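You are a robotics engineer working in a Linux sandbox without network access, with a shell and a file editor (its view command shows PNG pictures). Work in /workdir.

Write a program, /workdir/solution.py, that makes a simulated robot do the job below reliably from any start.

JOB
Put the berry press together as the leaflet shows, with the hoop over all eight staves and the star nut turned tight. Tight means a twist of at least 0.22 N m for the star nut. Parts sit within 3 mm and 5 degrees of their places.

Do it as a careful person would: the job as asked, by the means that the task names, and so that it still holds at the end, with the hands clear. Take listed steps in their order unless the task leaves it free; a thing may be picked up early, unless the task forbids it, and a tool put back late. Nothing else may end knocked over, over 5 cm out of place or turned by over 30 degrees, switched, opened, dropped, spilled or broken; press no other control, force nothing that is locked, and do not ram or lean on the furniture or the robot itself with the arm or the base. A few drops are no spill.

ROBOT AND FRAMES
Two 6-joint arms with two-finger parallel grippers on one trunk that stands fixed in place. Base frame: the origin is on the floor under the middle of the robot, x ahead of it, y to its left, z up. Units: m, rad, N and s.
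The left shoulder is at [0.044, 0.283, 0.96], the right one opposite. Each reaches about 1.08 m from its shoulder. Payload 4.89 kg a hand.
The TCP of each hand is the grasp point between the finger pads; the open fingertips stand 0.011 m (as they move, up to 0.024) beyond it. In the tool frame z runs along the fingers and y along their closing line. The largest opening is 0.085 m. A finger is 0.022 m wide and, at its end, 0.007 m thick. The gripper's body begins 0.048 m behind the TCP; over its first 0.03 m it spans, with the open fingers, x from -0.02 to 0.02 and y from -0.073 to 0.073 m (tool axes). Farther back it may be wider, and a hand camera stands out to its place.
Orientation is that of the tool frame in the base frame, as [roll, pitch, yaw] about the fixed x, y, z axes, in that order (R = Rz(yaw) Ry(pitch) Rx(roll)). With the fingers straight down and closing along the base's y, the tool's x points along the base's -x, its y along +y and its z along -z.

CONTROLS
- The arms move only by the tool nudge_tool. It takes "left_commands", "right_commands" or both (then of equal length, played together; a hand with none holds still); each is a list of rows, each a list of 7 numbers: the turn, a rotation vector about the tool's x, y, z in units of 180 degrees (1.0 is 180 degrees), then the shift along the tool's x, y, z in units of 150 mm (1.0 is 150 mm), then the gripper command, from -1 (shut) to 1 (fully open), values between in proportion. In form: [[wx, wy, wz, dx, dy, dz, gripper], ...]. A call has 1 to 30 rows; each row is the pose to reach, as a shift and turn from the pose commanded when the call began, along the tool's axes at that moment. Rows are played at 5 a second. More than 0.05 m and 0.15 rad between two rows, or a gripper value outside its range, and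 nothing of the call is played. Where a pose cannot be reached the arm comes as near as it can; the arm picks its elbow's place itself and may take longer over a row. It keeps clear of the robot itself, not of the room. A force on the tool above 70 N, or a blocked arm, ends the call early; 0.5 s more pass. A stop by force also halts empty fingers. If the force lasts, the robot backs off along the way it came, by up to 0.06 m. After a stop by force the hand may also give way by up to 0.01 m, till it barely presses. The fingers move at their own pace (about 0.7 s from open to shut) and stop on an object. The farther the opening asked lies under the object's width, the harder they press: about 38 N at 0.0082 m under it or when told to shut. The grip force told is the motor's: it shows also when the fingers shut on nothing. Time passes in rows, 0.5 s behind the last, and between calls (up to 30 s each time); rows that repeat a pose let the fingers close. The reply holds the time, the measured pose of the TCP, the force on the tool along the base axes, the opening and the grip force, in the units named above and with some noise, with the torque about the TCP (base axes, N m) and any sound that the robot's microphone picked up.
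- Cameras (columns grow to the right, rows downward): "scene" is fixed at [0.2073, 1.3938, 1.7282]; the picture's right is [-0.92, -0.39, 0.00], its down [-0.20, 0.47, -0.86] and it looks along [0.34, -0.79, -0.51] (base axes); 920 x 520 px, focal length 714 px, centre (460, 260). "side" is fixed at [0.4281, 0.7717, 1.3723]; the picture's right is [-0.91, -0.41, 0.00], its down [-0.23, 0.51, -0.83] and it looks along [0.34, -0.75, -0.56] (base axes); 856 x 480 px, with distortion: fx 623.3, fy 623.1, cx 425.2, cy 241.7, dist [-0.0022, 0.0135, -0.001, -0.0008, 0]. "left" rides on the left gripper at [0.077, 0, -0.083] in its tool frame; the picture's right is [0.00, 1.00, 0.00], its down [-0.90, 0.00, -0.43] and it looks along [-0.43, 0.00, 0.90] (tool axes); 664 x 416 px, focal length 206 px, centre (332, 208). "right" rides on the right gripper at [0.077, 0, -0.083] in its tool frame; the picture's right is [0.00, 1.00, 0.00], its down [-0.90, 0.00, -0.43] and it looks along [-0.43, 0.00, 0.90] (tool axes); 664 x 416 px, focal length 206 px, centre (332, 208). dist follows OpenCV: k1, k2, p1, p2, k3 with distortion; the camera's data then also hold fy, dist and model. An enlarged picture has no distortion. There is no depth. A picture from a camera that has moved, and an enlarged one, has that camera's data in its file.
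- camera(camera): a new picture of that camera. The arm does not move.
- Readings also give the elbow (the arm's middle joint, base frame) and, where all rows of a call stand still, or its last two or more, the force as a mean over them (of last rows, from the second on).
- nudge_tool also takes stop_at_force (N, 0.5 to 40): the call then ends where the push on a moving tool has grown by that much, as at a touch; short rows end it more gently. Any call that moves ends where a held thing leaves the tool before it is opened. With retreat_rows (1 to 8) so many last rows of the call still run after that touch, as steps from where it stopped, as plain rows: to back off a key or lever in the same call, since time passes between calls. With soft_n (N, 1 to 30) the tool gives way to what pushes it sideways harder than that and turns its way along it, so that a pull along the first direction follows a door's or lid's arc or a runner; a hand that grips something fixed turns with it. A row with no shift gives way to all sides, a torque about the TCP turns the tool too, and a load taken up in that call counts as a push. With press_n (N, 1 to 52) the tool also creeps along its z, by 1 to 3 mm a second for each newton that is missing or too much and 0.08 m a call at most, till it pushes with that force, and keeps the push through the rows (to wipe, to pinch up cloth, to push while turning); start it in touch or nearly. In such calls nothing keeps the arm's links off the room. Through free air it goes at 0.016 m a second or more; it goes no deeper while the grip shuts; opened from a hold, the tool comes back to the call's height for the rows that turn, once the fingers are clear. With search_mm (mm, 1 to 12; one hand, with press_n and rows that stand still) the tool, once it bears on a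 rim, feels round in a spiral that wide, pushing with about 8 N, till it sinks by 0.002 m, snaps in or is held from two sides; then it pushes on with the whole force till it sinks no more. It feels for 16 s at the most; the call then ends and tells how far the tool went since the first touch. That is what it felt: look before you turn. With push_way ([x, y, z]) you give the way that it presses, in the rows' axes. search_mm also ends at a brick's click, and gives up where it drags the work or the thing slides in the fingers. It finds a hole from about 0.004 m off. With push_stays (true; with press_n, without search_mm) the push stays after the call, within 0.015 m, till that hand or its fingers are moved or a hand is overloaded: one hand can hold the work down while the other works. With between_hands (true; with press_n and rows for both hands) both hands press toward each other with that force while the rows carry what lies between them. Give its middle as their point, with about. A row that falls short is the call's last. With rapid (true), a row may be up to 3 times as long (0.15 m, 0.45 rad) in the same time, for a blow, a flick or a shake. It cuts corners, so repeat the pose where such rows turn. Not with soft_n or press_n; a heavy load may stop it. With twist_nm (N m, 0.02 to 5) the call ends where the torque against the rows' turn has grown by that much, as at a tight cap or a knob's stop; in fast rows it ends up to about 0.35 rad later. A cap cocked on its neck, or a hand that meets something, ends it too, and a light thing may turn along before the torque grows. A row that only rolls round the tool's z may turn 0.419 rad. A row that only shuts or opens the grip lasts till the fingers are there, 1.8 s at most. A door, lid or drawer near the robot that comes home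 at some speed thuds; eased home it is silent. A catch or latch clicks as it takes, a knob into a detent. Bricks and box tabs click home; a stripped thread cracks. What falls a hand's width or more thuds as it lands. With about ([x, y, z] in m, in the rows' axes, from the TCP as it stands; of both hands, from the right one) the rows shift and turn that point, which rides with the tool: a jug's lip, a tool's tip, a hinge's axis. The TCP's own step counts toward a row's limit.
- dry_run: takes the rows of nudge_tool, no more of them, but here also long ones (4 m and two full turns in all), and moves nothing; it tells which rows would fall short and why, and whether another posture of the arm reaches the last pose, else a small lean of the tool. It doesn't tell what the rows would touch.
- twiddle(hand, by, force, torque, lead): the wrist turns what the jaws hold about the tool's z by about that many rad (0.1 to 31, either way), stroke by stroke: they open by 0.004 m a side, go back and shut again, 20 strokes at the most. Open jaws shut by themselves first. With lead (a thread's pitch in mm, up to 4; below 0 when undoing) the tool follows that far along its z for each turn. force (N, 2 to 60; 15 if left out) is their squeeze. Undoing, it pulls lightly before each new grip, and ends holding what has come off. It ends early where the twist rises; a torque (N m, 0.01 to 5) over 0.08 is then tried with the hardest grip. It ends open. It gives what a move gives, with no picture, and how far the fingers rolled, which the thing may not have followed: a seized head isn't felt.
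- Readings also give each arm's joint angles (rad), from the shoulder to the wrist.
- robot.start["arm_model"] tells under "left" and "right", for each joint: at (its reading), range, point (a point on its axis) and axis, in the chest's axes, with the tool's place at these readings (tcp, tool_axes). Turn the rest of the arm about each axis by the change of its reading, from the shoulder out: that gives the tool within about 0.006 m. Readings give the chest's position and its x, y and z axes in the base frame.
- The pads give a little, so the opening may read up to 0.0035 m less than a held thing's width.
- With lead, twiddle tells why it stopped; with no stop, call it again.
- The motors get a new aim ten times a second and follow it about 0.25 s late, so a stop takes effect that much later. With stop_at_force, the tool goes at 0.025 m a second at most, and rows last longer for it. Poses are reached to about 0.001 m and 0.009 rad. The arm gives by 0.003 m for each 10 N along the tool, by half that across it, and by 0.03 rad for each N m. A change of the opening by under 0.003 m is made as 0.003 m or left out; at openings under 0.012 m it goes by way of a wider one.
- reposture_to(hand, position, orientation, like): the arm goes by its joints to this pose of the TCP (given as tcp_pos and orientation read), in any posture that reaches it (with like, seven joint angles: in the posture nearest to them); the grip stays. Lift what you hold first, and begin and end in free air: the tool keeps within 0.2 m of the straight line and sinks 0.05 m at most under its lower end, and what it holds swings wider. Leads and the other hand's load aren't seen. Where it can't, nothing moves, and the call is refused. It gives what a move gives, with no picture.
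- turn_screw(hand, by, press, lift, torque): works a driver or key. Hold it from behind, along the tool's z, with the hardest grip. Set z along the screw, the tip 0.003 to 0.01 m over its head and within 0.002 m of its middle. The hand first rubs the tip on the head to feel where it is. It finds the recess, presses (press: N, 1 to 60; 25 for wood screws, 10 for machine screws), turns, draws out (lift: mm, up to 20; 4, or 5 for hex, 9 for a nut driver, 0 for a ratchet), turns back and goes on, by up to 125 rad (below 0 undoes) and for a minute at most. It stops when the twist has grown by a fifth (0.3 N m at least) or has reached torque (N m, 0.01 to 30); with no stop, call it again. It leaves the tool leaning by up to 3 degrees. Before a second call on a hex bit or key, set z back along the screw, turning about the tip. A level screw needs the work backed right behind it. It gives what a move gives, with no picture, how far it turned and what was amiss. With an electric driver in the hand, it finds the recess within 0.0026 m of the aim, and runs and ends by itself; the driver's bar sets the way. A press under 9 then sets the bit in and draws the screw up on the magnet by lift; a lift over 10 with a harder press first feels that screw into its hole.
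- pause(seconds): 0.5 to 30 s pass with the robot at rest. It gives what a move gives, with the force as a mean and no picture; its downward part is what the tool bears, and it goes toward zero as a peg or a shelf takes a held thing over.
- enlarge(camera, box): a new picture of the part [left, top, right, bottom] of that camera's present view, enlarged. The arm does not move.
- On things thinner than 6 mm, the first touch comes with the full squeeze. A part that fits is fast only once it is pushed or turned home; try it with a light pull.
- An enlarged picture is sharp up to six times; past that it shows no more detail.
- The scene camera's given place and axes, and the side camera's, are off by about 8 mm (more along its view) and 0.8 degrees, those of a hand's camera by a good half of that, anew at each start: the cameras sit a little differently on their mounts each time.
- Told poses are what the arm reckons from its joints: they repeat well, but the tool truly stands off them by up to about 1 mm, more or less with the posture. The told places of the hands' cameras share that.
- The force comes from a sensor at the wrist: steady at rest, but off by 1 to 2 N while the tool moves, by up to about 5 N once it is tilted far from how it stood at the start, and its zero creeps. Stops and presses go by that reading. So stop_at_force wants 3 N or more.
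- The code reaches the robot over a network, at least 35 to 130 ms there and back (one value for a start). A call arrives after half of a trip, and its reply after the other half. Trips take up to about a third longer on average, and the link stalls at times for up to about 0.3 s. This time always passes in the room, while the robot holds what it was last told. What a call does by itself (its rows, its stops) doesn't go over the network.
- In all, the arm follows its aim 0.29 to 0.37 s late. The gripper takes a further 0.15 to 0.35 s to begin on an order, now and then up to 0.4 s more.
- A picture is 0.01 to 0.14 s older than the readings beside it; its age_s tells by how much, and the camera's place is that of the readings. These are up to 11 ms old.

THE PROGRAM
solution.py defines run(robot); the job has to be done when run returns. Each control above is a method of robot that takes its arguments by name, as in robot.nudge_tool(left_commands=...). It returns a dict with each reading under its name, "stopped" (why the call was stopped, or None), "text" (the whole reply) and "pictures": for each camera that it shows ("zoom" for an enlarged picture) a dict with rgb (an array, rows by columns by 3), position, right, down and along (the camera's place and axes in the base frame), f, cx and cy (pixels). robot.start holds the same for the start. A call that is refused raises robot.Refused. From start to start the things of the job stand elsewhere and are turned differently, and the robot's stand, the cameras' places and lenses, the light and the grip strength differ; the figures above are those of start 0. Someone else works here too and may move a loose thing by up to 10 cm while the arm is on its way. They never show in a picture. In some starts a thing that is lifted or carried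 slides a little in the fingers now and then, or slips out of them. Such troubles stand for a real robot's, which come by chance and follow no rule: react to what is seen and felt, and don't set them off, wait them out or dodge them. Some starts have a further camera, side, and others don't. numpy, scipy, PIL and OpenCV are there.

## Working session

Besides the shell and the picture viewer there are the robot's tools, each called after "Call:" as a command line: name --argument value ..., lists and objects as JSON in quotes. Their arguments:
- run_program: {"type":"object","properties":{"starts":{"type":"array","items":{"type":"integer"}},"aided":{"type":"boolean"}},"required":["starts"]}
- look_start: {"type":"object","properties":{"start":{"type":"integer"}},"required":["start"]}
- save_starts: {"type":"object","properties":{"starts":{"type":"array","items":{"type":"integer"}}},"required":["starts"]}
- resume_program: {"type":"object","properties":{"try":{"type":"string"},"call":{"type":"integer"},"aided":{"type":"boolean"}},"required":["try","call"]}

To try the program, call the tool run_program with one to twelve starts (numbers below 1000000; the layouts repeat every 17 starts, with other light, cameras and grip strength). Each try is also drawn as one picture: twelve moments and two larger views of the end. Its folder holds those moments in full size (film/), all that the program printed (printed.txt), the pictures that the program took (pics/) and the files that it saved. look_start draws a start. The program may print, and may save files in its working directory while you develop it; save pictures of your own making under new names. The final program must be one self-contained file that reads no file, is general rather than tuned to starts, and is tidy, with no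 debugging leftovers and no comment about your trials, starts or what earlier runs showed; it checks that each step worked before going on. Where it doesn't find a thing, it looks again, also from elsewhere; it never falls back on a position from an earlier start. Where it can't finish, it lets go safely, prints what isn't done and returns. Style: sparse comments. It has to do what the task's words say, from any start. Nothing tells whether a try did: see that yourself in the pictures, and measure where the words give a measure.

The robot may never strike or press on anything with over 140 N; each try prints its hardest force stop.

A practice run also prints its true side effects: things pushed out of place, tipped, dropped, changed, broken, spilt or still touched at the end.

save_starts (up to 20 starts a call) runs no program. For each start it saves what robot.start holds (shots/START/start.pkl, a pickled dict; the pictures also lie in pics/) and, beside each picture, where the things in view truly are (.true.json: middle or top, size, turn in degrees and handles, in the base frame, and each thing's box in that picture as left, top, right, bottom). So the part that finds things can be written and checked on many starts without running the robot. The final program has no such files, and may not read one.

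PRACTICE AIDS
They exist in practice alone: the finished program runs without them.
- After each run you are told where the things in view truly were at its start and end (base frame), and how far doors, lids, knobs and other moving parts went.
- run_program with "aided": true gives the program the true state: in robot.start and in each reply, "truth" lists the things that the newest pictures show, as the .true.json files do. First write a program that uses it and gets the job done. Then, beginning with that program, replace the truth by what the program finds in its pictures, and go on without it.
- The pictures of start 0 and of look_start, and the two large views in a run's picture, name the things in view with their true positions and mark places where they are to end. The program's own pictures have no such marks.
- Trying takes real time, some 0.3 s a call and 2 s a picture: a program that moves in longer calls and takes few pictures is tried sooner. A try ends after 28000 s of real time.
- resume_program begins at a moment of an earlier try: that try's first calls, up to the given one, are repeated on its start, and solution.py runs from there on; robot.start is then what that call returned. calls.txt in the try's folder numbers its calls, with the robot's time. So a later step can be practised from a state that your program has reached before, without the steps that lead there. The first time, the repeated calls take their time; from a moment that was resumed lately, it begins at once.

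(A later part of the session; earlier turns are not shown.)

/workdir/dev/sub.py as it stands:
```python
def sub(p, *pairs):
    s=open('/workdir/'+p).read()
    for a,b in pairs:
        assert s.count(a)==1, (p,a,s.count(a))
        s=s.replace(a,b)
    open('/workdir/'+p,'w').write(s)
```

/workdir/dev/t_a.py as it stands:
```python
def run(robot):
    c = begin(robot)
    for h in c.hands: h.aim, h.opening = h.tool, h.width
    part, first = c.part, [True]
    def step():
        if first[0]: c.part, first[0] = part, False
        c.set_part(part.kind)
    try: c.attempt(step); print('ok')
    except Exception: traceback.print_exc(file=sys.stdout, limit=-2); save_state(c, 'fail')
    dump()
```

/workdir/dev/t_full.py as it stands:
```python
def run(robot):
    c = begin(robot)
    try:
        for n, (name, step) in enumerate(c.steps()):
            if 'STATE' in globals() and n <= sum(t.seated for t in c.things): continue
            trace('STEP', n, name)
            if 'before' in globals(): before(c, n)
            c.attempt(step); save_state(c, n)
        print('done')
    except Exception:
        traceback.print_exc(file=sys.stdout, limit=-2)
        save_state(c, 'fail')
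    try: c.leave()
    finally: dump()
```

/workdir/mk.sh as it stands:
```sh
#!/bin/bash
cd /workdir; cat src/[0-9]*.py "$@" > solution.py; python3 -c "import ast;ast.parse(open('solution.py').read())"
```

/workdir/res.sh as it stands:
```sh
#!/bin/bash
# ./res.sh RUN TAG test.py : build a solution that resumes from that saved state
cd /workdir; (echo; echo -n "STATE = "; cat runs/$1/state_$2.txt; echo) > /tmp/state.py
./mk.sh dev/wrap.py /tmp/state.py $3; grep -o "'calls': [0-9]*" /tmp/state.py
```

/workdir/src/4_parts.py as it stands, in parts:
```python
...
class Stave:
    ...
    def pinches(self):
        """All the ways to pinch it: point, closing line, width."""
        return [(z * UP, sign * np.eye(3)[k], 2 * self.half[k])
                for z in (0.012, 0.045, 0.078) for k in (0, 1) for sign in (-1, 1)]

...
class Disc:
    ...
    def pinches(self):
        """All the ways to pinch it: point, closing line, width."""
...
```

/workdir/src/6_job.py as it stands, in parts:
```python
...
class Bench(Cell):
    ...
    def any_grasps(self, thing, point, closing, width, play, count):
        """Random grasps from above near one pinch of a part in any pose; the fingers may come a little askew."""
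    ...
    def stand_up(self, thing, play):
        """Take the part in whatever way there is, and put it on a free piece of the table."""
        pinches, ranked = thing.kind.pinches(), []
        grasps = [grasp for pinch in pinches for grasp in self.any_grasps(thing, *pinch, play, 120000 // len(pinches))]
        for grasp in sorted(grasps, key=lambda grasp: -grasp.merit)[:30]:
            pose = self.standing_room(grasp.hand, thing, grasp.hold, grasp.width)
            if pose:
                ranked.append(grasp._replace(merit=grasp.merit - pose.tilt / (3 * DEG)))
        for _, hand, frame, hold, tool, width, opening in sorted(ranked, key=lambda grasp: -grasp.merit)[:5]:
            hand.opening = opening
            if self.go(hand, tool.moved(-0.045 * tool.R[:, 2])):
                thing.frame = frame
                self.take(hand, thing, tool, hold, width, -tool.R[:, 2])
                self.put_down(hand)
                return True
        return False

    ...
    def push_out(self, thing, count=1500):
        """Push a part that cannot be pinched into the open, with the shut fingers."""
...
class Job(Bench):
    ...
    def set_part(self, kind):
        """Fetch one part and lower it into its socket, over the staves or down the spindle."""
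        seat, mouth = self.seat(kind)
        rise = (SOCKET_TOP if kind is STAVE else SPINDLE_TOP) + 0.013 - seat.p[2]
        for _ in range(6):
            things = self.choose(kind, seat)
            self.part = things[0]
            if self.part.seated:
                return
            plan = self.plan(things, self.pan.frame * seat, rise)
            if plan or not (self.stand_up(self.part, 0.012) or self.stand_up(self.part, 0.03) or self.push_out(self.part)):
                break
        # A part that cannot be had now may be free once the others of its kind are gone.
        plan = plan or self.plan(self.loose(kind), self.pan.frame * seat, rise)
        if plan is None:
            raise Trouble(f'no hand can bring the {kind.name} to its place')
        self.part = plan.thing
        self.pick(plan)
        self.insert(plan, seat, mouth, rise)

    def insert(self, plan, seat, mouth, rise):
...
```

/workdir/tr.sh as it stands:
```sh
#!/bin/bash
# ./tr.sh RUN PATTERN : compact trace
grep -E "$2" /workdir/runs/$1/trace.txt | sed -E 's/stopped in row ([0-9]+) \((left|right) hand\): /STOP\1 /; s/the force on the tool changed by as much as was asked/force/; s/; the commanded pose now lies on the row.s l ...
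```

```bash
cd /workdir; cat src/2_hand.py; cat src/4_parts.py
```

```text
# ------------------------------------------------------------------ the arms

class Hand:
    """One arm. A waypoint is (x, y, z, yaw, lean, roll), see tool_axes."""

    REACH = 0.8172

    def __init__(self, robot, name):
        self.robot, self.name = robot, name
        self.side = 1 if name == 'left' else -1
        start = robot.start
        self.base = np.add(start['chest position'], start['arm_model'][name]['point'][0])
        picture = start['pictures'][name]
        self.focal, self.centre = picture['f'], np.array([picture['cx'], picture['cy']])
        self.size = np.array(picture['rgb'].shape[1::-1])
        self.mount, self.teal = CAMERA, (-0.34, 0.0, 4.8)
        self.held, self.grip, self.span = None, None, 0.0
        self.read(start)
        self.aim, self.opening = self.tool, min(self.width, OPEN)
        self.dice = np.random.default_rng(0)

    def read(self, reply):
        value = lambda key: np.array(reply[f'{self.name}_{key}'], float)
        self.tool = Frame(value('tcp_pos'), Rotation.from_euler('xyz', value('orientation')).as_matrix())
        self.force, self.torque = value('force'), value('ft_torque')
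        self.width, self.squeeze = float(value('grip_width')), float(value('gripper_force'))
        self.stopped, self.reply = reply['stopped'], reply

    def call(self, control, **arguments):
        try:
            return getattr(self.robot, control)(**arguments)
        except self.robot.Refused as refusal:
            raise Mishap(f'the robot refused a call: {refusal}') from refusal

    @property
    def load(self):
        """Balls that make up the held part, in the tool frame."""
        if self.held is None:
            return NO_LOAD
        balls = self.held.kind.balls
        return np.c_[self.grip.out(balls[:, :3]), balls[:, 3]]

    def bearing(self, point):
        """The way in which the arm points when it reaches for the point."""
        d = point[:2] - self.base[:2]
        return float(np.arctan2(d[1], d[0]) + self.side * np.arcsin(min(0.134 / norm(d), 1)))

    def waypoint(self, frame):
        R, way = frame.R @ DOWN_AXES, self.bearing(frame.out([0, 0, -0.2422]))
        yaw, lean = np.arctan2(R[1, 0], R[0, 0]), np.arctan2(R[2, 0], np.hypot(R[0, 0], R[1, 0]))
        return np.array([*frame.p, way + wrap(yaw - way), lean, np.arctan2(R[2, 1], R[2, 2])])

    def posture(self, points):
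        """For waypoints: spare reach (below 0 if out of bounds), tool axes, balls of the arm."""
        R = tool_axes(*points[:, 3:].T)
        wrist = points[:, :3] - 0.2422 * R[:, :, 2] - self.base
        far = np.maximum(np.hypot(wrist[:, 0], wrist[:, 1]), 0.135)
        way = np.arctan2(wrist[:, 1], wrist[:, 0]) + self.side * np.arcsin(0.134 / far)
        ahead = np.c_[np.cos(way), np.sin(way), 0 * way]
        across = np.cross(UP, ahead)
        link = np.cross(R[:, :, 2], across)
        bend = np.linalg.norm(link, axis=1)
        link /= bend[:, None]
        joint = wrist - 0.0997 * link
        out, up = (joint * ahead).sum(1), joint[:, 2]
        span = np.hypot(out, up)
        spin = np.arctan2((link * R[:, :, 1]).sum(1), -(link * R[:, :, 0]).sum(1))
        within = ((abs(spin) < 168 * DEG) & (abs(points[:, 3] - way + spin) < np.pi)
                  & (bend > 0.4) & (out > 0.2) & (span > 0.26))
        rise = np.arctan2(up, out) + np.arccos(np.clip((span ** 2 + 0.0268) / (0.85 * span), -1, 1))
        elbow = 0.425 * (np.cos(rise)[:, None] * ahead + np.sin(rise)[:, None] * UP)
        end = joint + self.side * 0.134 * across
        centres = [wrist, joint, (joint + end) / 2, end] + [end + (elbow - end) * t for t in (0.2, 0.4, 0.6)]
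        balls = np.stack(centres, 1) + self.base
        balls = np.concatenate([balls, np.full(balls.shape[:2] + (1,), 0.062)], 2)
        return np.where(within, self.REACH - span, -1.0), R, balls

    def room(self, points, blocks, width=None, load=None):
        """For waypoints: spare reach and the gap to the blocks."""
        spare, R, arm = self.posture(points)
        own = np.vstack([gripper_balls(max(self.width, self.opening) if width is None else width),
                         self.load if load is None else load])
        centres = np.einsum('nij,kj->nki', R, own[:, :3]) + points[:, None, :3]
        balls = np.concatenate([centres, np.broadcast_to(own[:, 3:], centres.shape[:2] + (1,))], 2)
        return spare, clearance(np.concatenate([balls, arm], 1), blocks)

    def merits(self, tools, ways, blocks, width):
        """How well each pose can be reached and left by its straight way; below 0 if it won't do."""
        points = np.array([self.waypoint(tool) for tool in tools])
        steps = np.linspace(0, 1, int(np.linalg.norm(ways, axis=-1).max() / 0.01) + 2)[:, None, None]
        passed = np.tile(points, (len(steps), 1, 1))
        passed[..., :3] += steps * ways
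        spare, gap = (values.reshape(len(steps), -1).min(0)
                      for values in self.room(passed.reshape(-1, 6), blocks, width, NO_LOAD))
        twist = abs(wrap(points[:, 3] - [self.bearing(point) for point in points]))
        merit = 2 + np.minimum(spare, 0.03) / 0.03 + 2 * np.minimum(gap, 0.02) / 0.02 - 0.4 * twist
        return np.where((spare > 0.003) & (gap > 0.001) & (np.cos(points[:, 4:]).prod(1) > 0.3), merit, -1.0)

    def route(self, goal, blocks, berth):
        """Waypoints to the goal that stay in reach and clear of the blocks, or None."""
        a, b = self.waypoint(self.aim), self.waypoint(goal)
        # A block that the hand is already inside of is out of date.
        blocks = [block for block in blocks if self.room(a[None], [block])[1][0] > -0.006]
        spares, gaps = self.room(np.array([a, b]), blocks)
        if spares[1] < 0.002:
            return None

        def advance(p, q):
            """The free part of the straight way from p to q, and whether that is all of it."""
            points = subdivide([p, q], 0.008, 0.06)
            spare, gap = self.room(points, blocks)
            margin = np.min([least - 0.001 + 0.2 * np.linalg.norm(points[:, :3] - end[:3], axis=1)
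                             for end, least in zip((a, b), gaps)], 0)
            free = (spare >= min(0.004, spares.min() - 1e-4)) & (gap >= np.minimum(margin, berth))
            return points[:np.r_[free, False].argmin()], free.all()

        for lift in (None, 0.0, 0.02, 0.05, 0.1):
            vias = [] if lift is None else [np.r_[q[:2], max(a[2], b[2]) + lift, q[3:]] for q in (a, b)]
            if all(advance(p, q)[1] for p, q in zip([a, *vias], [*vias, b])):
                return np.array([*vias, b])
        path = self.explore(a, b, advance)
        return path and np.array(self.shorten(path, advance)[1:])

    def explore(self, a, b, advance):
        """Grow random trees from both ends till they meet."""
        def grow(tree, goal):
            path = min(tree, key=lambda path: norm((path[-1] - goal) * np.repeat([1, 0.06], 3)))
            points, whole = advance(path[-1], goal)
            if len(points):
                path = path + [points[-1 if whole else len(points) * 3 // 4]]
                tree.append(path)
            return path, whole

        trees = [[a]], [[b]]
        for k in range(1200):
            via = a + (b - a) * self.dice.uniform(-0.3, 1.3, 2).clip(0, 1).repeat(3)
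            via[:3] += self.dice.uniform(0.03, 0.3) * (self.dice.normal(0, 0.35, 3) + self.dice.uniform(0, 0.7) * UP
                                                      - self.dice.uniform(0, 0.7) * heading(self.bearing(via)))
            near, _ = grow(trees[k % 2], via)
            far, joined = grow(trees[1 - k % 2], near[-1])
            if joined:
                return (near + far[-2::-1])[::1 - 2 * (k % 2)]
        return None

    def shorten(self, path, advance):
        for _ in range(80):
            ends = np.sort(self.dice.uniform(0, len(path) - 1, 2))
            (i, p), (j, q) = [(int(t), path[int(t)] + (path[int(t) + 1] - path[int(t)]) * (t % 1)) for t in ends]
            if i < j and advance(p, q)[1]:
                path = path[:i + 1] + [p, q] + path[j + 1:]
        short, i = [path[0]], 0
        while i < len(path) - 1:
            i = next((j for j in range(len(path) - 1, i + 1, -1) if advance(path[i], path[j])[1]), i + 1)
            short.append(path[i])
        return short

    def send(self, frames, **options):
        rows = [[*(rotvec(self.aim.R.T @ f.R) / np.pi).tolist(), *(self.aim.into(f.p) / 0.15).tolist(),
                 2 * float(self.opening) / OPEN - 1] for f in frames]
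        self.read(self.call('nudge_tool', **{self.name + '_commands': rows}, **options))
        miss = frames[-1].inverse() * self.tool
        error = max(norm(miss.p), 0.1 * norm(rotvec(miss.R)))
        # Rows count from the commanded pose, which stops and presses change: let the readings correct it.
        trust = 1.0 if self.stopped or error > 0.0013 else 0.3 if norm(frames[-1].p - self.aim.p) > 0.03 else 0.0
        self.aim = frames[-1] * Frame(trust * miss.p, turn(trust * rotvec(miss.R)))
        if self.held:
            self.held.frame = self.tool * self.grip
            if self.width < self.span / 2 or 'left the tool' in (self.stopped or ''):
                thing, self.held = self.held, None
                thing.lost = True
                raise Mishap(f'the {thing.kind.name} slipped out of the fingers')
        return not self.stopped and error < 0.008

    def follow(self, path, step=0.04, swing=0.12, **options):
        """Go through the waypoints; False if the arm stopped on the way."""
        points = [self.waypoint(self.aim)]
        for corner in path:
            if abs(corner - points[-1]).max() > 1e-6 or len(path) == 1:
                points += [*subdivide([points[-1], corner], step, swing), corner]
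        frames = [Frame(q[:3], tool_axes(*q[3:])) for q in points[1:]]
        calls = np.array_split(np.arange(len(frames)), -(-len(frames) // min(30, int(2.9 / swing))))
        return all(self.send([frames[k] for k in rows], **options) for rows in calls)

    def line(self, goal, step=0.02, **options):
        return self.follow([self.waypoint(goal)], step, **options)

    def shift(self, vector, step=0.02, **options):
        return self.line(self.aim.moved(vector), step, **options)

    def jaws(self, opening):
        self.opening = min(opening, OPEN)
        self.send([self.aim] * 5)

    def shut_on(self, thing, width):
        self.jaws(0)
        if abs(self.width - width) > 0.005 or self.width < 0.001:
            raise Mishap(f'the fingers missed the {thing.kind.name}')

    def grasp(self, thing, hold, width):
        """Shut the fingers, which stand at about this pose in the part's frame and centre the part."""
        self.shut_on(thing, width)
        seen, centred = self.tool.inverse() * thing.frame, hold.inverse()
        self.held, self.span = thing, self.width
        self.grip = Frame([seen.p[0], centred.p[1], seen.p[2]], centred.R)

    def release(self):
        self.held = None
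        self.jaws(self.width + 0.01)

    def look(self, around=None):
        """A picture; enlarged to the given points, if there are any."""
        if around is None:
            return View(self.call('camera', camera=self.name)['pictures'][self.name], self)
        q, size = (self.tool * self.mount).into(around), self.size
        uv = q[:, :2] / np.maximum(q[:, 2:], 0.02) * self.focal + self.centre
        low, high = uv.min(0).clip(0, size), uv.max(0).clip(0, size)
        half = size * np.clip(((high - low + 16) / size).max(), 0.2, 0.95) / 2
        middle = ((low + high) / 2).clip(half, size - half)
        box = [int(v) for v in np.r_[middle - half, middle + half]]
        return View(self.call('enlarge', camera=self.name, box=box)['pictures']['zoom'], self)


def subdivide(points, step, swing):
    out = []
        count = max(1, int(np.ceil(max(norm(b[:3] - a[:3]) / step, abs(b[3:] - a[3:]).sum() / swing))))
        out += [a + (b - a) * (k + 1) / count for k in range(count)]
    return np.array(out or points)


# ------------------------------------------------------------------ the parts

PAN_FLOOR, SOCKET_TOP, SPINDLE_TOP = 0.040, 0.058, 0.198
SOCKET_RADIUS, RACK_FLOOR, RACK_TOP = 0.0559, 0.005, 0.025


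class Thing:
    """A part and where it is believed to be."""

    def __init__(self, kind, frame, score=1.0):
        self.kind, self.frame, self.score = kind, frame, score
        self.seated = self.lost = False

    def blocks(self):
        if self.lost:
            return []
        if self.frame.tilt < 5 * DEG:
            return self.kind.blocks(self.frame)
        return [Block(x, y, z + radius, radius)
                for (x, y, z), radius in zip(self.frame.out(self.kind.balls[:, :3]), self.kind.balls[:, 3])]

    def outline(self):
        return self.frame.out(self.kind.outline)


def likes(frame, symmetry):
    """The poses that a part of this symmetry cannot be told from."""
    return [frame * upright([0, 0, 0], 2 * np.pi * k / symmetry) for k in range(symmetry)]


def flipped(frame, kind):
    """The pose turned upside down about the part's widest tier."""
    return frame * Frame(2 * kind.waist * UP, np.diag([1, -1, -1]))


class Pan:
    """Its origin is on the table under the spindle; the spout points along -x."""

    name, colour = 'press pan', 'red'

    def __init__(self):
        z = SOCKET_TOP
        socket = [segment([0.0641, -0.021, z], [0.0641, 0.021, z], [-1, 0, 0], BRIGHTER, 10),
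                  segment([0.0601, -0.018, z], [0.0601, 0.018, z], [1, 0, 0], BRIGHTER, 10),
                  segment([0.0516, -0.013, z], [0.0516, 0.013, z], [-1, 0, 0], BRIGHTER, 7),
                  segment([0.0485, -0.013, z], [0.0485, 0.013, z], [1, 0, 0], BRIGHTER, 7)]
        for s in (-1, 1):
            socket += [segment([0.054, s * 0.02125, z], [0.064, s * 0.02125, z], [0, -s, 0], BRIGHTER, 3),
                       segment([0.051, s * 0.01815, z], [0.060, s * 0.01815, z], [0, s, 0], BRIGHTER, 3)]
        arc = (120, -165 * DEG, 165 * DEG)
        self.rim = circle(0.0895, 0.0542, -1, REDDER, *arc)
        self.walls = np.vstack([self.rim, circle(0.0864, 0.0542, 1, BRIGHTER, *arc)]
                               + [placed(np.vstack(socket), upright([0, 0, 0], k * np.pi / 4)) for k in range(8)])
        self.outline = circle(0.095, 0.054, 1, ANY, 16)[:, :3]

    def edges(self, eye):
        return self.walls

    def blocks(self, frame):
        x, y, z = frame.p
        bowl = [Block(x, y, z + PAN_FLOOR, 0.09), Block(x, y, z + SOCKET_TOP, 0.09, bore=0.048),
                Block(*frame.out([-0.1, 0, 0])[:2], z + 0.054, 0.002, 0.012, 0.018, frame.yaw)]
        return [Block(x, y, z + 0.012, 0.077), Block(x, y, z + PAN_FLOOR, 0.045), Block(x, y, z + SPINDLE_TOP, 0.006),
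                *(block._replace(bottom=z + 0.036) for block in bowl)]

    def spot(self, chart, heights):
        """The best place for a red disc of the pan's size, and its score."""
        best = (0.0, None)
        for z in heights:
            red = chart.layer('red', z + 0.054)
            score = chart.ring(red, 0.02, 0.088) - chart.ring(red, 0.092, 0.105)
            for value, x, y in chart.peaks(score, best[0], 0.15, 1):
                best = (value, np.array([x, y, z]))
        return best

    def measure(self, views, frame, height_doubt):
        """Fit the pan from a rough pose."""
        frame, _ = fit(views, lambda eye: self.rim, frame, [0.01, 0.01, height_doubt, 0, 0, 0], (10, 6, 3, 1.5))
        guesses = [upright(frame.p, frame.yaw + k * 5 * DEG) for k in sorted(range(-4, 5), key=abs)]
        return best_fit(views, self.edges, guesses, [0.002] * 3 + [0, 0, 0.05], (2, 1.2, 0.7))


class Stave:
    """Its origin is the middle of its foot; x runs through its thickness."""

    name, colour, symmetry, reversible = 'oak stave', 'wood', 2, True
    half = np.array([0.004, 0.018, 0.045])
    radius, height, waist = 0.018, 0.090, 0.045
    width, play, level, lean = 0.008, 0.014, 0.082, 30 * DEG
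    outline = corners(0.045 * UP, half + 0.004)
    boxes = outline[None, [0, -1]] * 0.5 + corners(0.045 * UP, half)[None, [0, -1]] * 0.5
    balls = np.array([(0, y, z, 0.005) for y in (-0.013, 0, 0.013) for z in np.linspace(0.005, 0.085, 9)])

    def edges(self, eye):
        middle, rounding, edges = self.half[2] * UP, 0.001, []
        for k, count in enumerate((7, 14, 24)):
            along = np.eye(3)[k]
            for signs in itertools.product((-1, 1), repeat=2):
                out = np.insert(signs, k, 0)
                facing = (out * (eye - middle) > self.half).sum()
                if facing:
                    core = middle + out * (self.half - rounding)
                    normal = out if facing == 2 else np.cross(along, eye - core)
                    point = core + rounding * np.sign(normal @ out) * normal / norm(normal)
                    edges.append(segment(point - along * self.half, point + along * self.half, -out, ANY, count))
        return np.vstack(edges)

    def skin(self):
        """Patches of the surface: middle, and normal times area."""
        counts, patches = np.array([2, 6, 12]), []
        for cell in itertools.product(*map(range, counts)):
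            middle = ((np.array(cell) * 2 + 1) / counts - 1) * self.half
            size = 2 * self.half / counts
            for k, sign in itertools.product(range(3), (-1, 1)):
                if sign * middle[k] + size[k] > self.half[k]:
                    out = sign * np.eye(3)[k]
                    patches.append(np.r_[middle + out * size / 2 + self.half * UP, out * size.prod() / size])
        return np.array(patches)

    def above_rack(self, eye):
        edges = self.edges(eye)
        return edges[edges[:, 2] > RACK_TOP + 0.005]

    def blocks(self, frame):
        x, y, z = frame.p
        return [Block(x, y, z + self.height, 0, 0.004, 0.018, frame.yaw)]

    def holds(self, lean):
        return [pinch(self.level * UP, tool_axes(np.pi / 2, lean), self.width)]

    def pinches(self):
        """All the ways to pinch it: point, closing line, width."""
        return [(z * UP, sign * np.eye(3)[k], 2 * self.half[k])
                for z in (0.012, 0.045, 0.078) for k in (0, 1) for sign in (-1, 1)]

    def contains(self, points):
        return (abs(points - self.half * UP) < self.half).all(-1)

    def spots(self, charts, table):
        """Places where all charts show wood over a standing stave's whole height."""
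        hull = np.mean([chart.layer('wood', table + z) for chart in charts
                        for z in np.linspace(0.03, 0.092, 6)], 0) ** 4
        chart, yaws = charts[0], np.arange(0, np.pi, 7.5 * DEG)
        scores = np.array([chart.patch(hull, yaw, 0.004, 0.018) * 1.5 - chart.patch(hull, yaw, 0.012, 0.026) * 1.5
                           for yaw in yaws])
        return [upright([x, y, table + RACK_FLOOR], yaws[scores.argmax(0)[chart.index(x, y)]])
                for _, x, y in chart.peaks(scores.max(0), 0.25, 0.03, 8)]


class Disc:
    """A kind of round part. Its origin is the middle of its underside.

    tiers: (radius, bottom, top) from below; face: (inner, outer, height) of its widest top face;
    hold: (distance from the axis, height, width) of the pinch; hollow: (radius, depth) of a recess below.
    """

    def __init__(self, name, colour, tiers, bore, face, hold, lean, count=1, lobes=0, hollow=None):
        self.name, self.colour, self.count = name, colour, count
        self.lobes, self.symmetry = lobes, lobes or 36
        self.tiers, self.face = np.array(tiers) * MM, np.array(face) * MM
        self.bore, self.hollow, self.lean = bore * MM, np.array(hollow or (bore, 0)) * MM, lean * DEG
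        self.offset, self.level, self.width = np.array(hold) * MM
        self.play, self.rounding, self.reversible = 0.018, 0.001, len(tiers) == 1 and not self.offset
        self.spread = circle(self.face[:2].mean(), self.face[2], 1, ANY, 16)[:, :3]
        self.radius, self.height = self.tiers[:, 0].max(), self.tiers[-1, 2]
        self.waist = self.tiers[self.tiers[:, 0].argmax(), 1:].mean()
        self.outline = np.vstack([circle(radius + 0.004, z, 1, ANY, 12)[:, :3]
                                  for radius, *levels in self.tiers for z in levels])
        balls = []
        for radius, bottom, top in self.tiers:
            size = max(min(top - bottom, radius) / 2, 0.003)
            for z in np.linspace(bottom + size, top - size, max(1, int((top - bottom) / size / 2))):
                balls += [(*p, size) for p in circle(radius - size, z, 1, ANY, 8 + int(radius / 0.004))[:, :3]]
        self.balls = np.array(balls)
        self.boxes = np.array([[[-r * a, -r * b, bottom], [r * a, r * b, top]] for r, bottom, top in self.tiers
                               for a, b in ((1, 0.4), (0.75, 0.75), (0.4, 1))])
        if self.offset:
            self.boxes = self.balls[:, None, :3] + self.balls[:, None, 3:] * [[-0.9], [0.9]]

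    def edges(self, eye):
        way, away = np.arctan2(eye[1], eye[0]), np.hypot(*eye[:2])
        edges = [self.lip(eye, self.bore, self.height, -1, 1)]
        if eye[2] < 0:
            edges.append(self.lip(eye, self.hollow[0], 0, -1, -1))
        for radius, bottom, top in self.tiers:
            edges += [self.lip(eye, radius, top, 1, 1), self.lip(eye, radius, bottom, 1, -1)]
            if away > 1.5 * radius and top - bottom > 0.005:
                for normal in heading(way - np.arccos(radius / away)), heading(way + np.arccos(radius / away)):
                    edges.append(segment(radius * normal + (bottom + MM) * UP, radius * normal + (top - MM) * UP,
                                         -normal, ANY, int((top - bottom) / 0.001)))
        edges = np.vstack(edges)
        ray = eye - edges[:, :3]
        steps = np.arange(0.002, 0.08, 0.002)[:, None, None] * ray / np.linalg.norm(ray, axis=1)[:, None]
        edges = edges[~self.contains(edges[:, :3] + steps, 0.001).any(0)]
        if self.lobes:
            x, y = edges[:, :2].T
            bump = np.sin(self.lobes * np.arctan2(y, x)).clip(0) * (np.hypot(x, y) > 0.9 * self.radius)
            edges[:, :2] *= 1 + 0.058 * bump[:, None]
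        return edges

    def lip(self, eye, radius, z, outward, upward):
        """A rounded circular edge, where it is an outline or lies between two faces that show."""
        edges = circle(radius - outward * self.rounding, z - upward * self.rounding, -outward, ANY,
                       int(24 + radius / MM))
        side, ray = -edges[:, 6:9], eye - edges[:, :3]
        facing = np.c_[(side * ray).sum(1), upward * ray[:, 2]]
        normal = np.where((facing > 0).all(1)[:, None], 1.0, abs(facing[:, ::-1]))
        normal *= self.rounding / np.linalg.norm(normal, axis=1)[:, None]
        edges[:, :3] += normal[:, :1] * side + normal[:, 1:] * upward * UP
        return edges[(facing > 0).any(1)]

    def skin(self):
        """Patches of the surface: middle, and normal times area."""
        recess = [(self.bore, self.hollow[1]), self.hollow] if self.hollow[1] else []
        profile = np.array([*recess, (self.hollow[0], 0), *((r, z) for r, *levels in self.tiers for z in levels),
                            (self.bore, self.height)])
        size, patches = self.radius / 4 if self.bore < 0.02 else 0.009, []
        for a, b in zip(profile, profile[1:]):
            rings = max(1, round(norm(b - a) / size * 1.5))
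            for radius, z in a + (b - a) * (np.arange(rings)[:, None] + 0.5) / rings:
                ring = circle(radius, z, 1, ANY, int(2 * np.pi * radius / size) + 1)
                normal = (b - a)[1] * ring[:, 6:9] - (b - a)[0] * UP
                patches.append(np.c_[ring[:, :3], normal / rings * 2 * np.pi * radius / len(ring)])
        return np.vstack(patches)

    def blocks(self, frame):
        return [Block(*frame.p[:2], frame.p[2] + top, radius, bore=self.bore) for radius, _, top in self.tiers]

    def holds(self, lean):
        return [pinch(np.array([0, side, self.level]), tool_axes(0, lean), self.width)
                for side in {self.offset, -self.offset}]

    def pinches(self):
        """All the ways to pinch it: point, closing line, width."""
        found = []
        for (radius, bottom, top), k in itertools.product(self.tiers, range(12)):
            out, level = heading(k * 30 * DEG), (bottom + top) / 2 * UP
            if radius < 0.03:
                found.append((level, out, 2 * radius))
            else:
                found += [(level + (radius - 0.01) * out, sign * UP, top - bottom) for sign in (-1, 1)]
            if self.offset:
                found += [(level + (inner + radius) / 2 * out, sign * out, radius - inner)
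                          for inner in (self.bore, self.hollow[0]) for sign in (-1, 1)]
        return found

    def contains(self, points, inset=0.0):
        away, z = np.hypot(points[..., 0], points[..., 1]), points[..., 2]
        inner = np.where(z < self.hollow[1], self.hollow[0], self.bore)
        return (away > inner + inset) & np.any([(away < radius - inset) & (z > bottom) & (z < top - inset)
                                                for radius, bottom, top in self.tiers], 0)

    def spots(self, chart, table):
        """Where the chart shows something like this part standing on the table."""
        inner, outer, z = self.face
        own, known = chart.layer(self.colour, table + z), chart.layer(None, table + z)
        face = chart.ring(own, inner, outer - 0.001)
        around = (outer + 0.002, outer + 0.022)
        bare = chart.ring(chart.layer('table', table + z), *around) / (chart.ring(known, *around) + 0.05)
        score = (face - chart.ring(own, outer + 0.002, outer + 0.009)) * (bare / 0.4).clip(0, 1)
        if self.bore > 0.02:
            score *= 1 - chart.ring(own, 0, inner - 0.005)
        return [(value, upright([x, y, table])) for value, x, y in chart.peaks(score, 0.4, 1.5 * outer)]


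PAN, STAVE = Pan(), Stave()
DRAIN = Disc('drain plate', 'pale', [(47, 0, 3), (11.3, 3, 21.5)], 6.5, (14, 47, 3), (0, 21, 22), 40)
HOOP = Disc('hoop', 'pale', [(69.1, 0, 20)], 50.4, (51, 69, 20), (59.2, 16.5, 20), 30, hollow=(66.2, 17))
PLATE = Disc('pressing plate', 'red', [(47, 0, 10), (14, 10, 62)], 6.5, (0, 47, 10), (0, 55, 28), 30)
BLOCK = Disc('oak block', 'wood', [(24.85, 0, 20)], 6.5, (8, 25, 20), (0, 16.5, 50), 30, count=2)
COLLAR = Disc('thrust collar', 'brass', [(16.9, 0, 16)], 6.5, (8, 17, 16), (0, 16, 34), 25)
NUT = Disc('star nut', 'black', [(12, 0, 12), (25.4, 12, 24)], 6.6, (8, 25, 24), (0, 21, 52), 25, lobes=6)
DISCS = (DRAIN, HOOP, PLATE, BLOCK, COLLAR, NUT)


def rack_blocks(staves):
    """The rack's base and pockets, from the poses of the staves in it."""
    base = upright(np.mean([stave.p for stave in staves], 0), staves[0].yaw)
    half_x, half_y, _ = abs(base.into([stave.p for stave in staves])).max(0) + 0.028
    return [Block(*base.p, 0, half_x, half_y, base.yaw)] + [
        Block(*stave.p[:2], stave.p[2] + RACK_TOP - RACK_FLOOR, 0.005, 0.004, 0.018, stave.yaw) for stave in staves]


def leaflet_blocks(chart, table):
    """The leaflet as steps, from the line where it stands on the table."""
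    bare, pale = chart.layer('table', table), chart.layer('pale', table)
    best = (0.0, None)
    for yaw in np.arange(-40, 41, 2.5) * DEG:
        score = (chart.patch(bare - pale, yaw, 0.01, 0.21, -0.01) + 2 * chart.patch(pale - bare, yaw, 0.01, 0.21, 0.01)
                 + sum(chart.patch(bare, yaw, 0.01, 0.02, 0.0, side) for side in (-0.235, 0.235)) / 4)
        for value, x, y in chart.peaks(score, best[0], 0.1, 1):
            best = (value, upright([x, y, table], yaw))
    value, foot = best
    if value < 2:
        return []
    return [Block(*foot.out([0.1 + 0.025 * k, 0, 0])[:2], table + 0.047 * (k + 1), 0, 0.1, 0.215, foot.yaw)
            for k in range(6)]
```

```bash
cd /workdir; python3 - <<'E'
import sys; sys.path.insert(0,'dev')
from sub import sub
sub('src/6_job.py',
("""        pinches, ranked = thing.kind.pinches(), []
        grasps = [grasp for pinch in pinches for grasp in self.any_grasps(thing, *pinch, play, 120000 // len(pinches))]
""","""        ways, ranked = thing.kind.pinches(), []
        grasps = [grasp for way in ways for grasp in self.any_grasps(thing, *way, play, 120000 // len(ways))]
"""),
("""            if plan or not (self.stand_up(self.part, 0.012) or self.stand_up(self.part, 0.03) or self.push_out(self.part)):
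                break
""","""            if plan or not (any(self.stand_up(self.part, play) for play in (0.012, 0.03)) or self.push_out(self.part)):
                break
"""))
E
awk 'length>120 {print FILENAME": "FNR": "length}' src/*.py; ls runs | tail -20; ls runs/026_start1 runs/026_start5 | grep state; ./res.sh 026_start1 stand_up1 dev/t_a.py
```

```text
020_start22
021_start23
021_start24
021_start25
021_start26
021_start28
021_start37
022_start101
022_start102
022_start103
022_start104
023_start37
024_start37
025_start25
026_start0
026_start1
026_start2
026_start3
026_start5
026_start9
state_0.txt
state_fail.txt
state_push_out2.txt
state_stand_up1.txt
state_0.txt
state_1.txt
state_2.txt
state_3.txt
state_4.txt
state_5.txt
state_6.txt
state_7.txt
state_8.txt
state_9.txt
state_fail.txt
state_stand_up1.txt
state_stand_up2.txt
state_stand_up3.txt
state_stand_up4.txt
state_stand_up5.txt
'calls': 134
```

Call:
resume_program --try "026_start1" --call 134

```text
start 1: the program ran to its end; ended at 606 s after 149 calls; force stops 0; side effects: none; picture: runs/027_start1/film.png
truly, at the start (base frame, m): oak stave middle [0.617, 0.29, 0.79], turned -90.0 degrees; oak stave middle [0.663, 0.29, 0.79], turned -90.0 degrees; oak stave middle [0.709, 0.29, 0.79], turned -90.0 degrees; oak stave middle [0.755, 0.29, 0.79], turned -90.0 degrees; oak stave middle [0.617, 0.22, 0.79], turned -90.0 degrees; oak stave middle [0.663, 0.22, 0.79], turned -90.0 degrees; oak stave middle [0.709, 0.22, 0.79], turned -90.0 degrees; oak stave middle [0.755, 0.22, 0.79], turned -90.0 degrees; drain plate middle [0.668, 0.477, 0.751], turned -107.0 degrees; basket hoop middle [0.731, -0.212, 0.75], turned -17.0 degrees; pressing plate middle [0.928, 0.319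, 0.771], turned -71.0 degrees; oak block middle [0.558, -0.292, 0.75], turned 95.0 degrees; oak block middle [0.541, -0.102, 0.75], turned 96.0 degrees; thrust collar middle [0.619, -0.37, 0.748], turned -83.0 degrees; star nut middle [0.69, -0.4, 0.752], turned -104.0 degrees; press pan middle [0.705, 0.05, 0.839], turned -90.0 degrees
truly, at the end (base frame, m): oak stave middle [0.617, 0.29, 0.79], turned -90.0 degrees; oak stave middle [0.663, 0.289, 0.79], turned -90.0 degrees; oak stave middle [0.709, 0.29, 0.79], turned -90.0 degrees; oak stave middle [0.755, 0.29, 0.79], turned -90.0 degrees; oak stave middle [0.617, 0.22, 0.79], turned -90.0 degrees; oak stave middle [0.663, 0.22, 0.79], turned -90.0 degrees; oak stave middle [0.709, 0.22, 0.79], turned -90.0 degrees; oak stave middle [0.755, 0.22, 0.79], turned -90.0 degrees; drain plate middle [0.716, 0.049, 0.791], turned 49.0 degrees; basket hoop middle [0.731, -0.212, 0.75], turned -17.0 degrees; pressing plate middle [0.928, 0.319, 0.771], turned -71.0 degrees; oak block middle [0.558, -0.292, 0.75], turned 95.0 degrees; oak block middle [0.541, -0.102, 0.75], turned 96.0 degrees; thrust collar middle [0.619, -0.37, 0.748], turned -83.0 degrees; star nut middle [0.69, -0.4, 0.752], turned -104.0 degrees; press pan middle [0.705, 0.05, 0.839], turned -90.0 degrees
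the fingers missed the drain plate; trying again
the fingers missed the drain plate; trying again
the fingers missed the drain plate; trying again
the fingers missed the drain plate; trying again
ok
```

```bash
cd /workdir; ./tr.sh 027_start1 "FOUND|RESCUE|MISHAP|shut_on|take|put_down" 200 | head -50; ./res.sh 026_start5 stand_up2 dev/t_a.py
```

```text
 FOUND drain plate [703.7,421.8,750.7] tilt 179 pic 5
 RESCUE stand_up 1 False 0.012
148 l stand_up/take t 298.7 n 3 at [699.5,480.0,803.4] err [-0.7,-0.3,0.2] [0.04,-0.14,-0.0] F [-2.3,1.2,-1.0] T [-0.16,-0.27,0.19] w 32.6 
149 l stand_up/take t 300.6 n 6 at [696.2,469.0,781.6] err [-0.0,0.3,0.2] [0.04,-0.14,-0.0] F [-1.9,0.8,-0.7] T [-0.12,-0.21,0.16] w 32.6 {'saf': 8} 
150 l shut_on/jaws t 302.9 n 5 at [696.5,470.0,784.0] err [0.3,1.3,2.6] [-0.32,-0.35,0.09] F [-2.0,2.3,4.5] T [-0.29,-0.3,0.17] w 9.9 
 FOUND drain plate [706.2,409.7,750.6] tilt 179 pic 14
 RESCUE stand_up 3 False 0.012
172 l stand_up/take t 356.3 n 3 at [682.2,475.2,790.3] err [-0.3,0.0,0.0] [0.07,0.13,0.17] F [-3.1,0.2,-0.7] T [-0.04,-0.29,0.4] w 32.6 
173 l stand_up/take t 358.2 n 6 at [696.1,458.7,777.4] err [-0.2,0.0,-0.0] [0.07,0.13,0.17] F [-3.0,0.1,-1.8] T [-0.13,-0.36,0.38] w 32.6 {'saf': 8} 
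174 l shut_on/jaws t 360.3 n 5 at [696.2,458.4,779.7] err [-0.1,-0.3,2.3] [-0.76,0.08,0.13] F [-3.3,-0.3,4.2] T [-0.53,-0.27,0.2] w 9.9 
 FOUND drain plate [708.6,409.5,750.7] tilt 180 pic 23
 RESCUE stand_up 5 False 0.012
196 l stand_up/take t 413.4 n 3 at [703.9,485.1,791.4] err [-0.4,0.2,-0.0] [0.02,0.12,-0.16] F [-2.5,1.5,-1.8] T [-0.26,-0.22,0.33] w 33.3 
197 l stand_up/take t 415.3 n 6 at [709.3,464.9,777.9] err [-0.1,0.1,0.4] [0.13,0.14,-0.1] F [-2.4,0.9,-0.9] T [-0.1,-0.2,0.33] w 33.3 {'saf': 8} 
198 l shut_on/jaws t 417.4 n 5 at [709.3,464.9,777.8] err [-0.1,0.1,0.3] [0.13,0.14,-0.1] F [-2.4,0.9,-1.0] T [-0.12,-0.2,0.32] w 0.0 
 FOUND drain plate [779.3,412.1,750.8] tilt 179 pic 32
 RESCUE stand_up 7 False 0.012
220 l stand_up/take t 467.7 n 2 at [822.4,461.0,802.3] err [-0.5,-0.1,-0.1] [0.19,0.05,0.14] F [-1.3,1.1,0.2] T [-0.09,-0.15,0.14] w 32.6 
221 l stand_up/take t 469.6 n 6 at [812.9,450.6,781.2] err [-0.0,-0.2,-0.7] [0.19,0.05,0.14] F [-1.6,0.6,0.5] T [0.0,-0.2,0.13] w 32.6 {'saf': 8} 
222 l shut_on/jaws t 471.9 n 5 at [812.9,450.6,781.3] err [-0.0,-0.2,-0.6] [0.19,0.05,0.14] F [-1.9,0.6,0.6] T [0.0,-0.23,0.15] w 0.0 
 FOUND drain plate [773.9,397.7,750.6] tilt 179 pic 41
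 RESCUE stand_up 9 False 0.012
244 l stand_up/take t 524.6 n 2 at [814.8,343.7,792.5] err [-0.1,0.6,-0.3] [-0.09,0.09,-0.09] F [-1.3,2.1,3.9] T [-0.65,-0.22,-0.11] w 32.6 
245 l stand_up/take t 526.5 n 6 at [807.7,359.7,775.6] err [0.1,-0.3,-0.2] [-0.09,0.09,-0.09] F [-0.8,0.7,4.2] T [-0.52,-0.21,-0.07] w 32.6 {'saf': 8} 
246 l shut_on/jaws t 528.6 n 5 at [807.8,359.8,776.3] err [0.2,-0.2,0.5] [0.18,0.1,-0.25] F [-0.2,1.2,5.6] T [-0.26,-0.16,-0.22] w 6.7 
247 l take/lift t 530.3 n 5 at [807.4,359.6,805.9] err [-0.2,-0.4,0.1] [-0.09,0.09,-0.09] F [-1.2,0.9,2.8] T [-0.45,-0.15,-0.12] w 4.5 
248 l stand_up/put_down t 533.9 n 14 at [812.1,417.0,866.3] err [0.0,-0.3,0.2] [-0.12,-0.39,0.06] F [-1.6,0.8,-0.6] T [-0.06,-0.24,0.08] w 3.8 
249 l stand_up/put_down t 537.3 n 14 at [816.4,469.8,815.5] err [0.3,0.2,-0.6] [-0.02,-0.01,0.21] F [-2.8,0.4,-1.5] T [0.02,-0.22,0.42] w 3.8 
251 l stand_up/put_down t 538.8 n 3 at [814.5,469.8,800.6] err [0.1,0.1,0.2] [0.3,0.02,0.07] F [-2.6,-0.5,-1.5] T [0.05,-0.19,0.44] w 3.8 
252 l stand_up/put_down t 541.7 n 11 at [814.4,470.5,782.1] err [-0.0,0.8,0.5] [0.05,0.06,0.07] F [-2.4,0.9,-0.2] T [-0.11,-0.2,0.35] w 4.5 {'saf': 4} 
254 l stand_up/put_down t 545.2 n 4 at [801.4,511.8,805.8] err [0.3,0.3,0.1] [0.05,0.06,0.07] F [-2.5,0.4,-1.5] T [-0.11,-0.25,0.37] w 14.7 
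 RESCUE stand_up 10 True 0.03
 FOUND drain plate [810.4,409.6,750.9] tilt 0 pic 48
269 l pick/take t 576.1 n 2 at [801.8,409.3,796.3] err [0.1,-0.4,-0.5] [-0.01,0.08,0.12] F [-0.5,0.2,0.1] T [-0.01,-0.03,0.07] w 40.0 
270 l pick/take t 578.2 n 7 at [801.7,409.2,771.7] err [-0.0,-0.5,-0.1] [-0.01,0.08,0.12] F [-0.2,-0.2,0.9] T [0.02,0.07,0.11] w 40.0 {'saf': 8} 
271 l shut_on/jaws t 580.3 n 5 at [801.6,409.2,771.8] err [-0.1,-0.5,-0.0] [-0.01,0.08,0.12] F [-0.3,-0.1,1.3] T [0.0,0.08,0.11] w 23.0 
272 l take/lift t 581.9 n 5 at [801.6,409.2,801.5] err [-0.1,-0.5,-0.3] [-0.01,0.08,0.12] F [-0.6,0.1,-1.1] T [-0.01,-0.07,0.06] w 23.0 
'calls': 297
```

Call:
resume_program --try "026_start5" --call 297

```text
start 5: the program ran to its end; ended at 706 s after 53 calls; force stops 0; side effects: none; picture: runs/028_start5/film.png
truly, at the start (base frame, m): oak stave middle [0.667, 0.29, 0.79], turned -90.0 degrees; oak stave middle [0.713, 0.29, 0.79], turned -90.0 degrees; oak stave middle [0.759, 0.29, 0.79], turned -90.0 degrees; oak stave middle [0.805, 0.29, 0.79], turned -90.0 degrees; oak stave middle [0.667, 0.22, 0.79], turned -90.0 degrees; oak stave middle [0.713, 0.22, 0.79], turned -90.0 degrees; oak stave middle [0.759, 0.22, 0.79], turned -90.0 degrees; oak stave middle [0.805, 0.22, 0.79], turned -90.0 degrees; drain plate middle [0.825, 0.486, 0.751], turned 64.0 degrees; basket hoop middle [0.87, -0.143, 0.75], turned 96.0 degrees; pressing plate middle [0.952, 0.25, 0.771], turned 84.0 degrees; oak block middle [0.658, -0.105, 0.75], turned -17.0 degrees; oak block middle [0.615, -0.433, 0.75], turned 111.0 degrees; thrust collar middle [0.834, -0.274, 0.748], turned 114.0 degrees; star nut middle [0.663, -0.321, 0.752], turned -4.0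 degrees; press pan middle [0.755, 0.05, 0.839], turned -90.0 degrees
truly, at the end (base frame, m): oak stave middle [0.805, 0.01, 0.825], turned 45.0 degrees; oak stave middle [0.766, -0.006, 0.825], turned 0.0 degrees; oak stave middle [0.805, 0.09, 0.825], turned -45.0 degrees; oak stave middle [0.822, 0.05, 0.825], turned -90.0 degrees; oak stave middle [0.766, 0.106, 0.825], turned 0.0 degrees; oak stave middle [0.726, 0.01, 0.825], turned -45.0 degrees; oak stave middle [0.726, 0.09, 0.825], turned 45.0 degrees; oak stave middle [0.71, 0.05, 0.825], turned -90.0 degrees; drain plate middle [0.766, 0.05, 0.791], turned -42.0 degrees; basket hoop middle [0.766, 0.05, 0.864], turned 165.0 degrees; pressing plate middle [0.952, 0.25, 0.771], turned 84.0 degrees; oak block middle [0.658, -0.105, 0.75], turned -17.0 degrees; oak block middle [0.615, -0.433, 0.75], turned 111.0 degrees; thrust collar middle [0.834, -0.274, 0.748], turned 114.0 degrees; star nut middle [0.663, -0.321, 0.752], turned -4.0 degrees; press pan middle [0.755, 0.05, 0.839], turned -90.0 degrees
ok
```

```bash
cd /workdir; ./mk.sh dev/wrap.py dev/t_full.py; cat dev/summ.py | head -30
```

```text
import sys,re,glob,ast
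import numpy as np
for run in sorted(glob.glob('/workdir/runs/%s*'%sys.argv[1]), key=lambda r:int(r.split('start')[-1])):
    step=''; out=[]; strokes=[]; searches=0
    for l in open(run+'/trace.txt'):
        if l.startswith('STEP'): step=l.split()[1]
        m=re.match(r'\s+fit (\w+) \[(.*?)\] q ([\d.]+) at (\[.*?\]) moved (\[.*?\]) (\[.*?\])',l)
        if m:
            who,n,q=m[1],m[2],float(m[3]); d=np.array(ast.literal_eval(m[5])); r=np.array(ast.literal_eval(m[6]))
            if who=='measure_held' and (abs(d).max()>2.5 or abs(r).max()>2.5 or q<0.65): out.append(f'{step}:held#{n} q{q} {d.tolist()} {np.round(r,1).tolist()}')
            if who=='pick' and (abs(d).max()>2.5 or q<0.65): out.append(f'{step}:pick#{n} q{q} {d.tolist()}')
            if who=='measure_pan' and q>0 and abs(r).max()>0 and (q<0.7): out.append(f'{step}:pan#{n} q{q}')
        if 'search_mm' in l: out.append(f'{step}:search')
        if l.startswith('stroke'): strokes.append(l.split())
    print(run.split('/')[-1], '; '.join(out))
    if strokes: print('    strokes',len(strokes),' '.join(f'{s[2]}/{s[3]}/{s[5]}' for s in strokes[:1]+strokes[-3:]))
```

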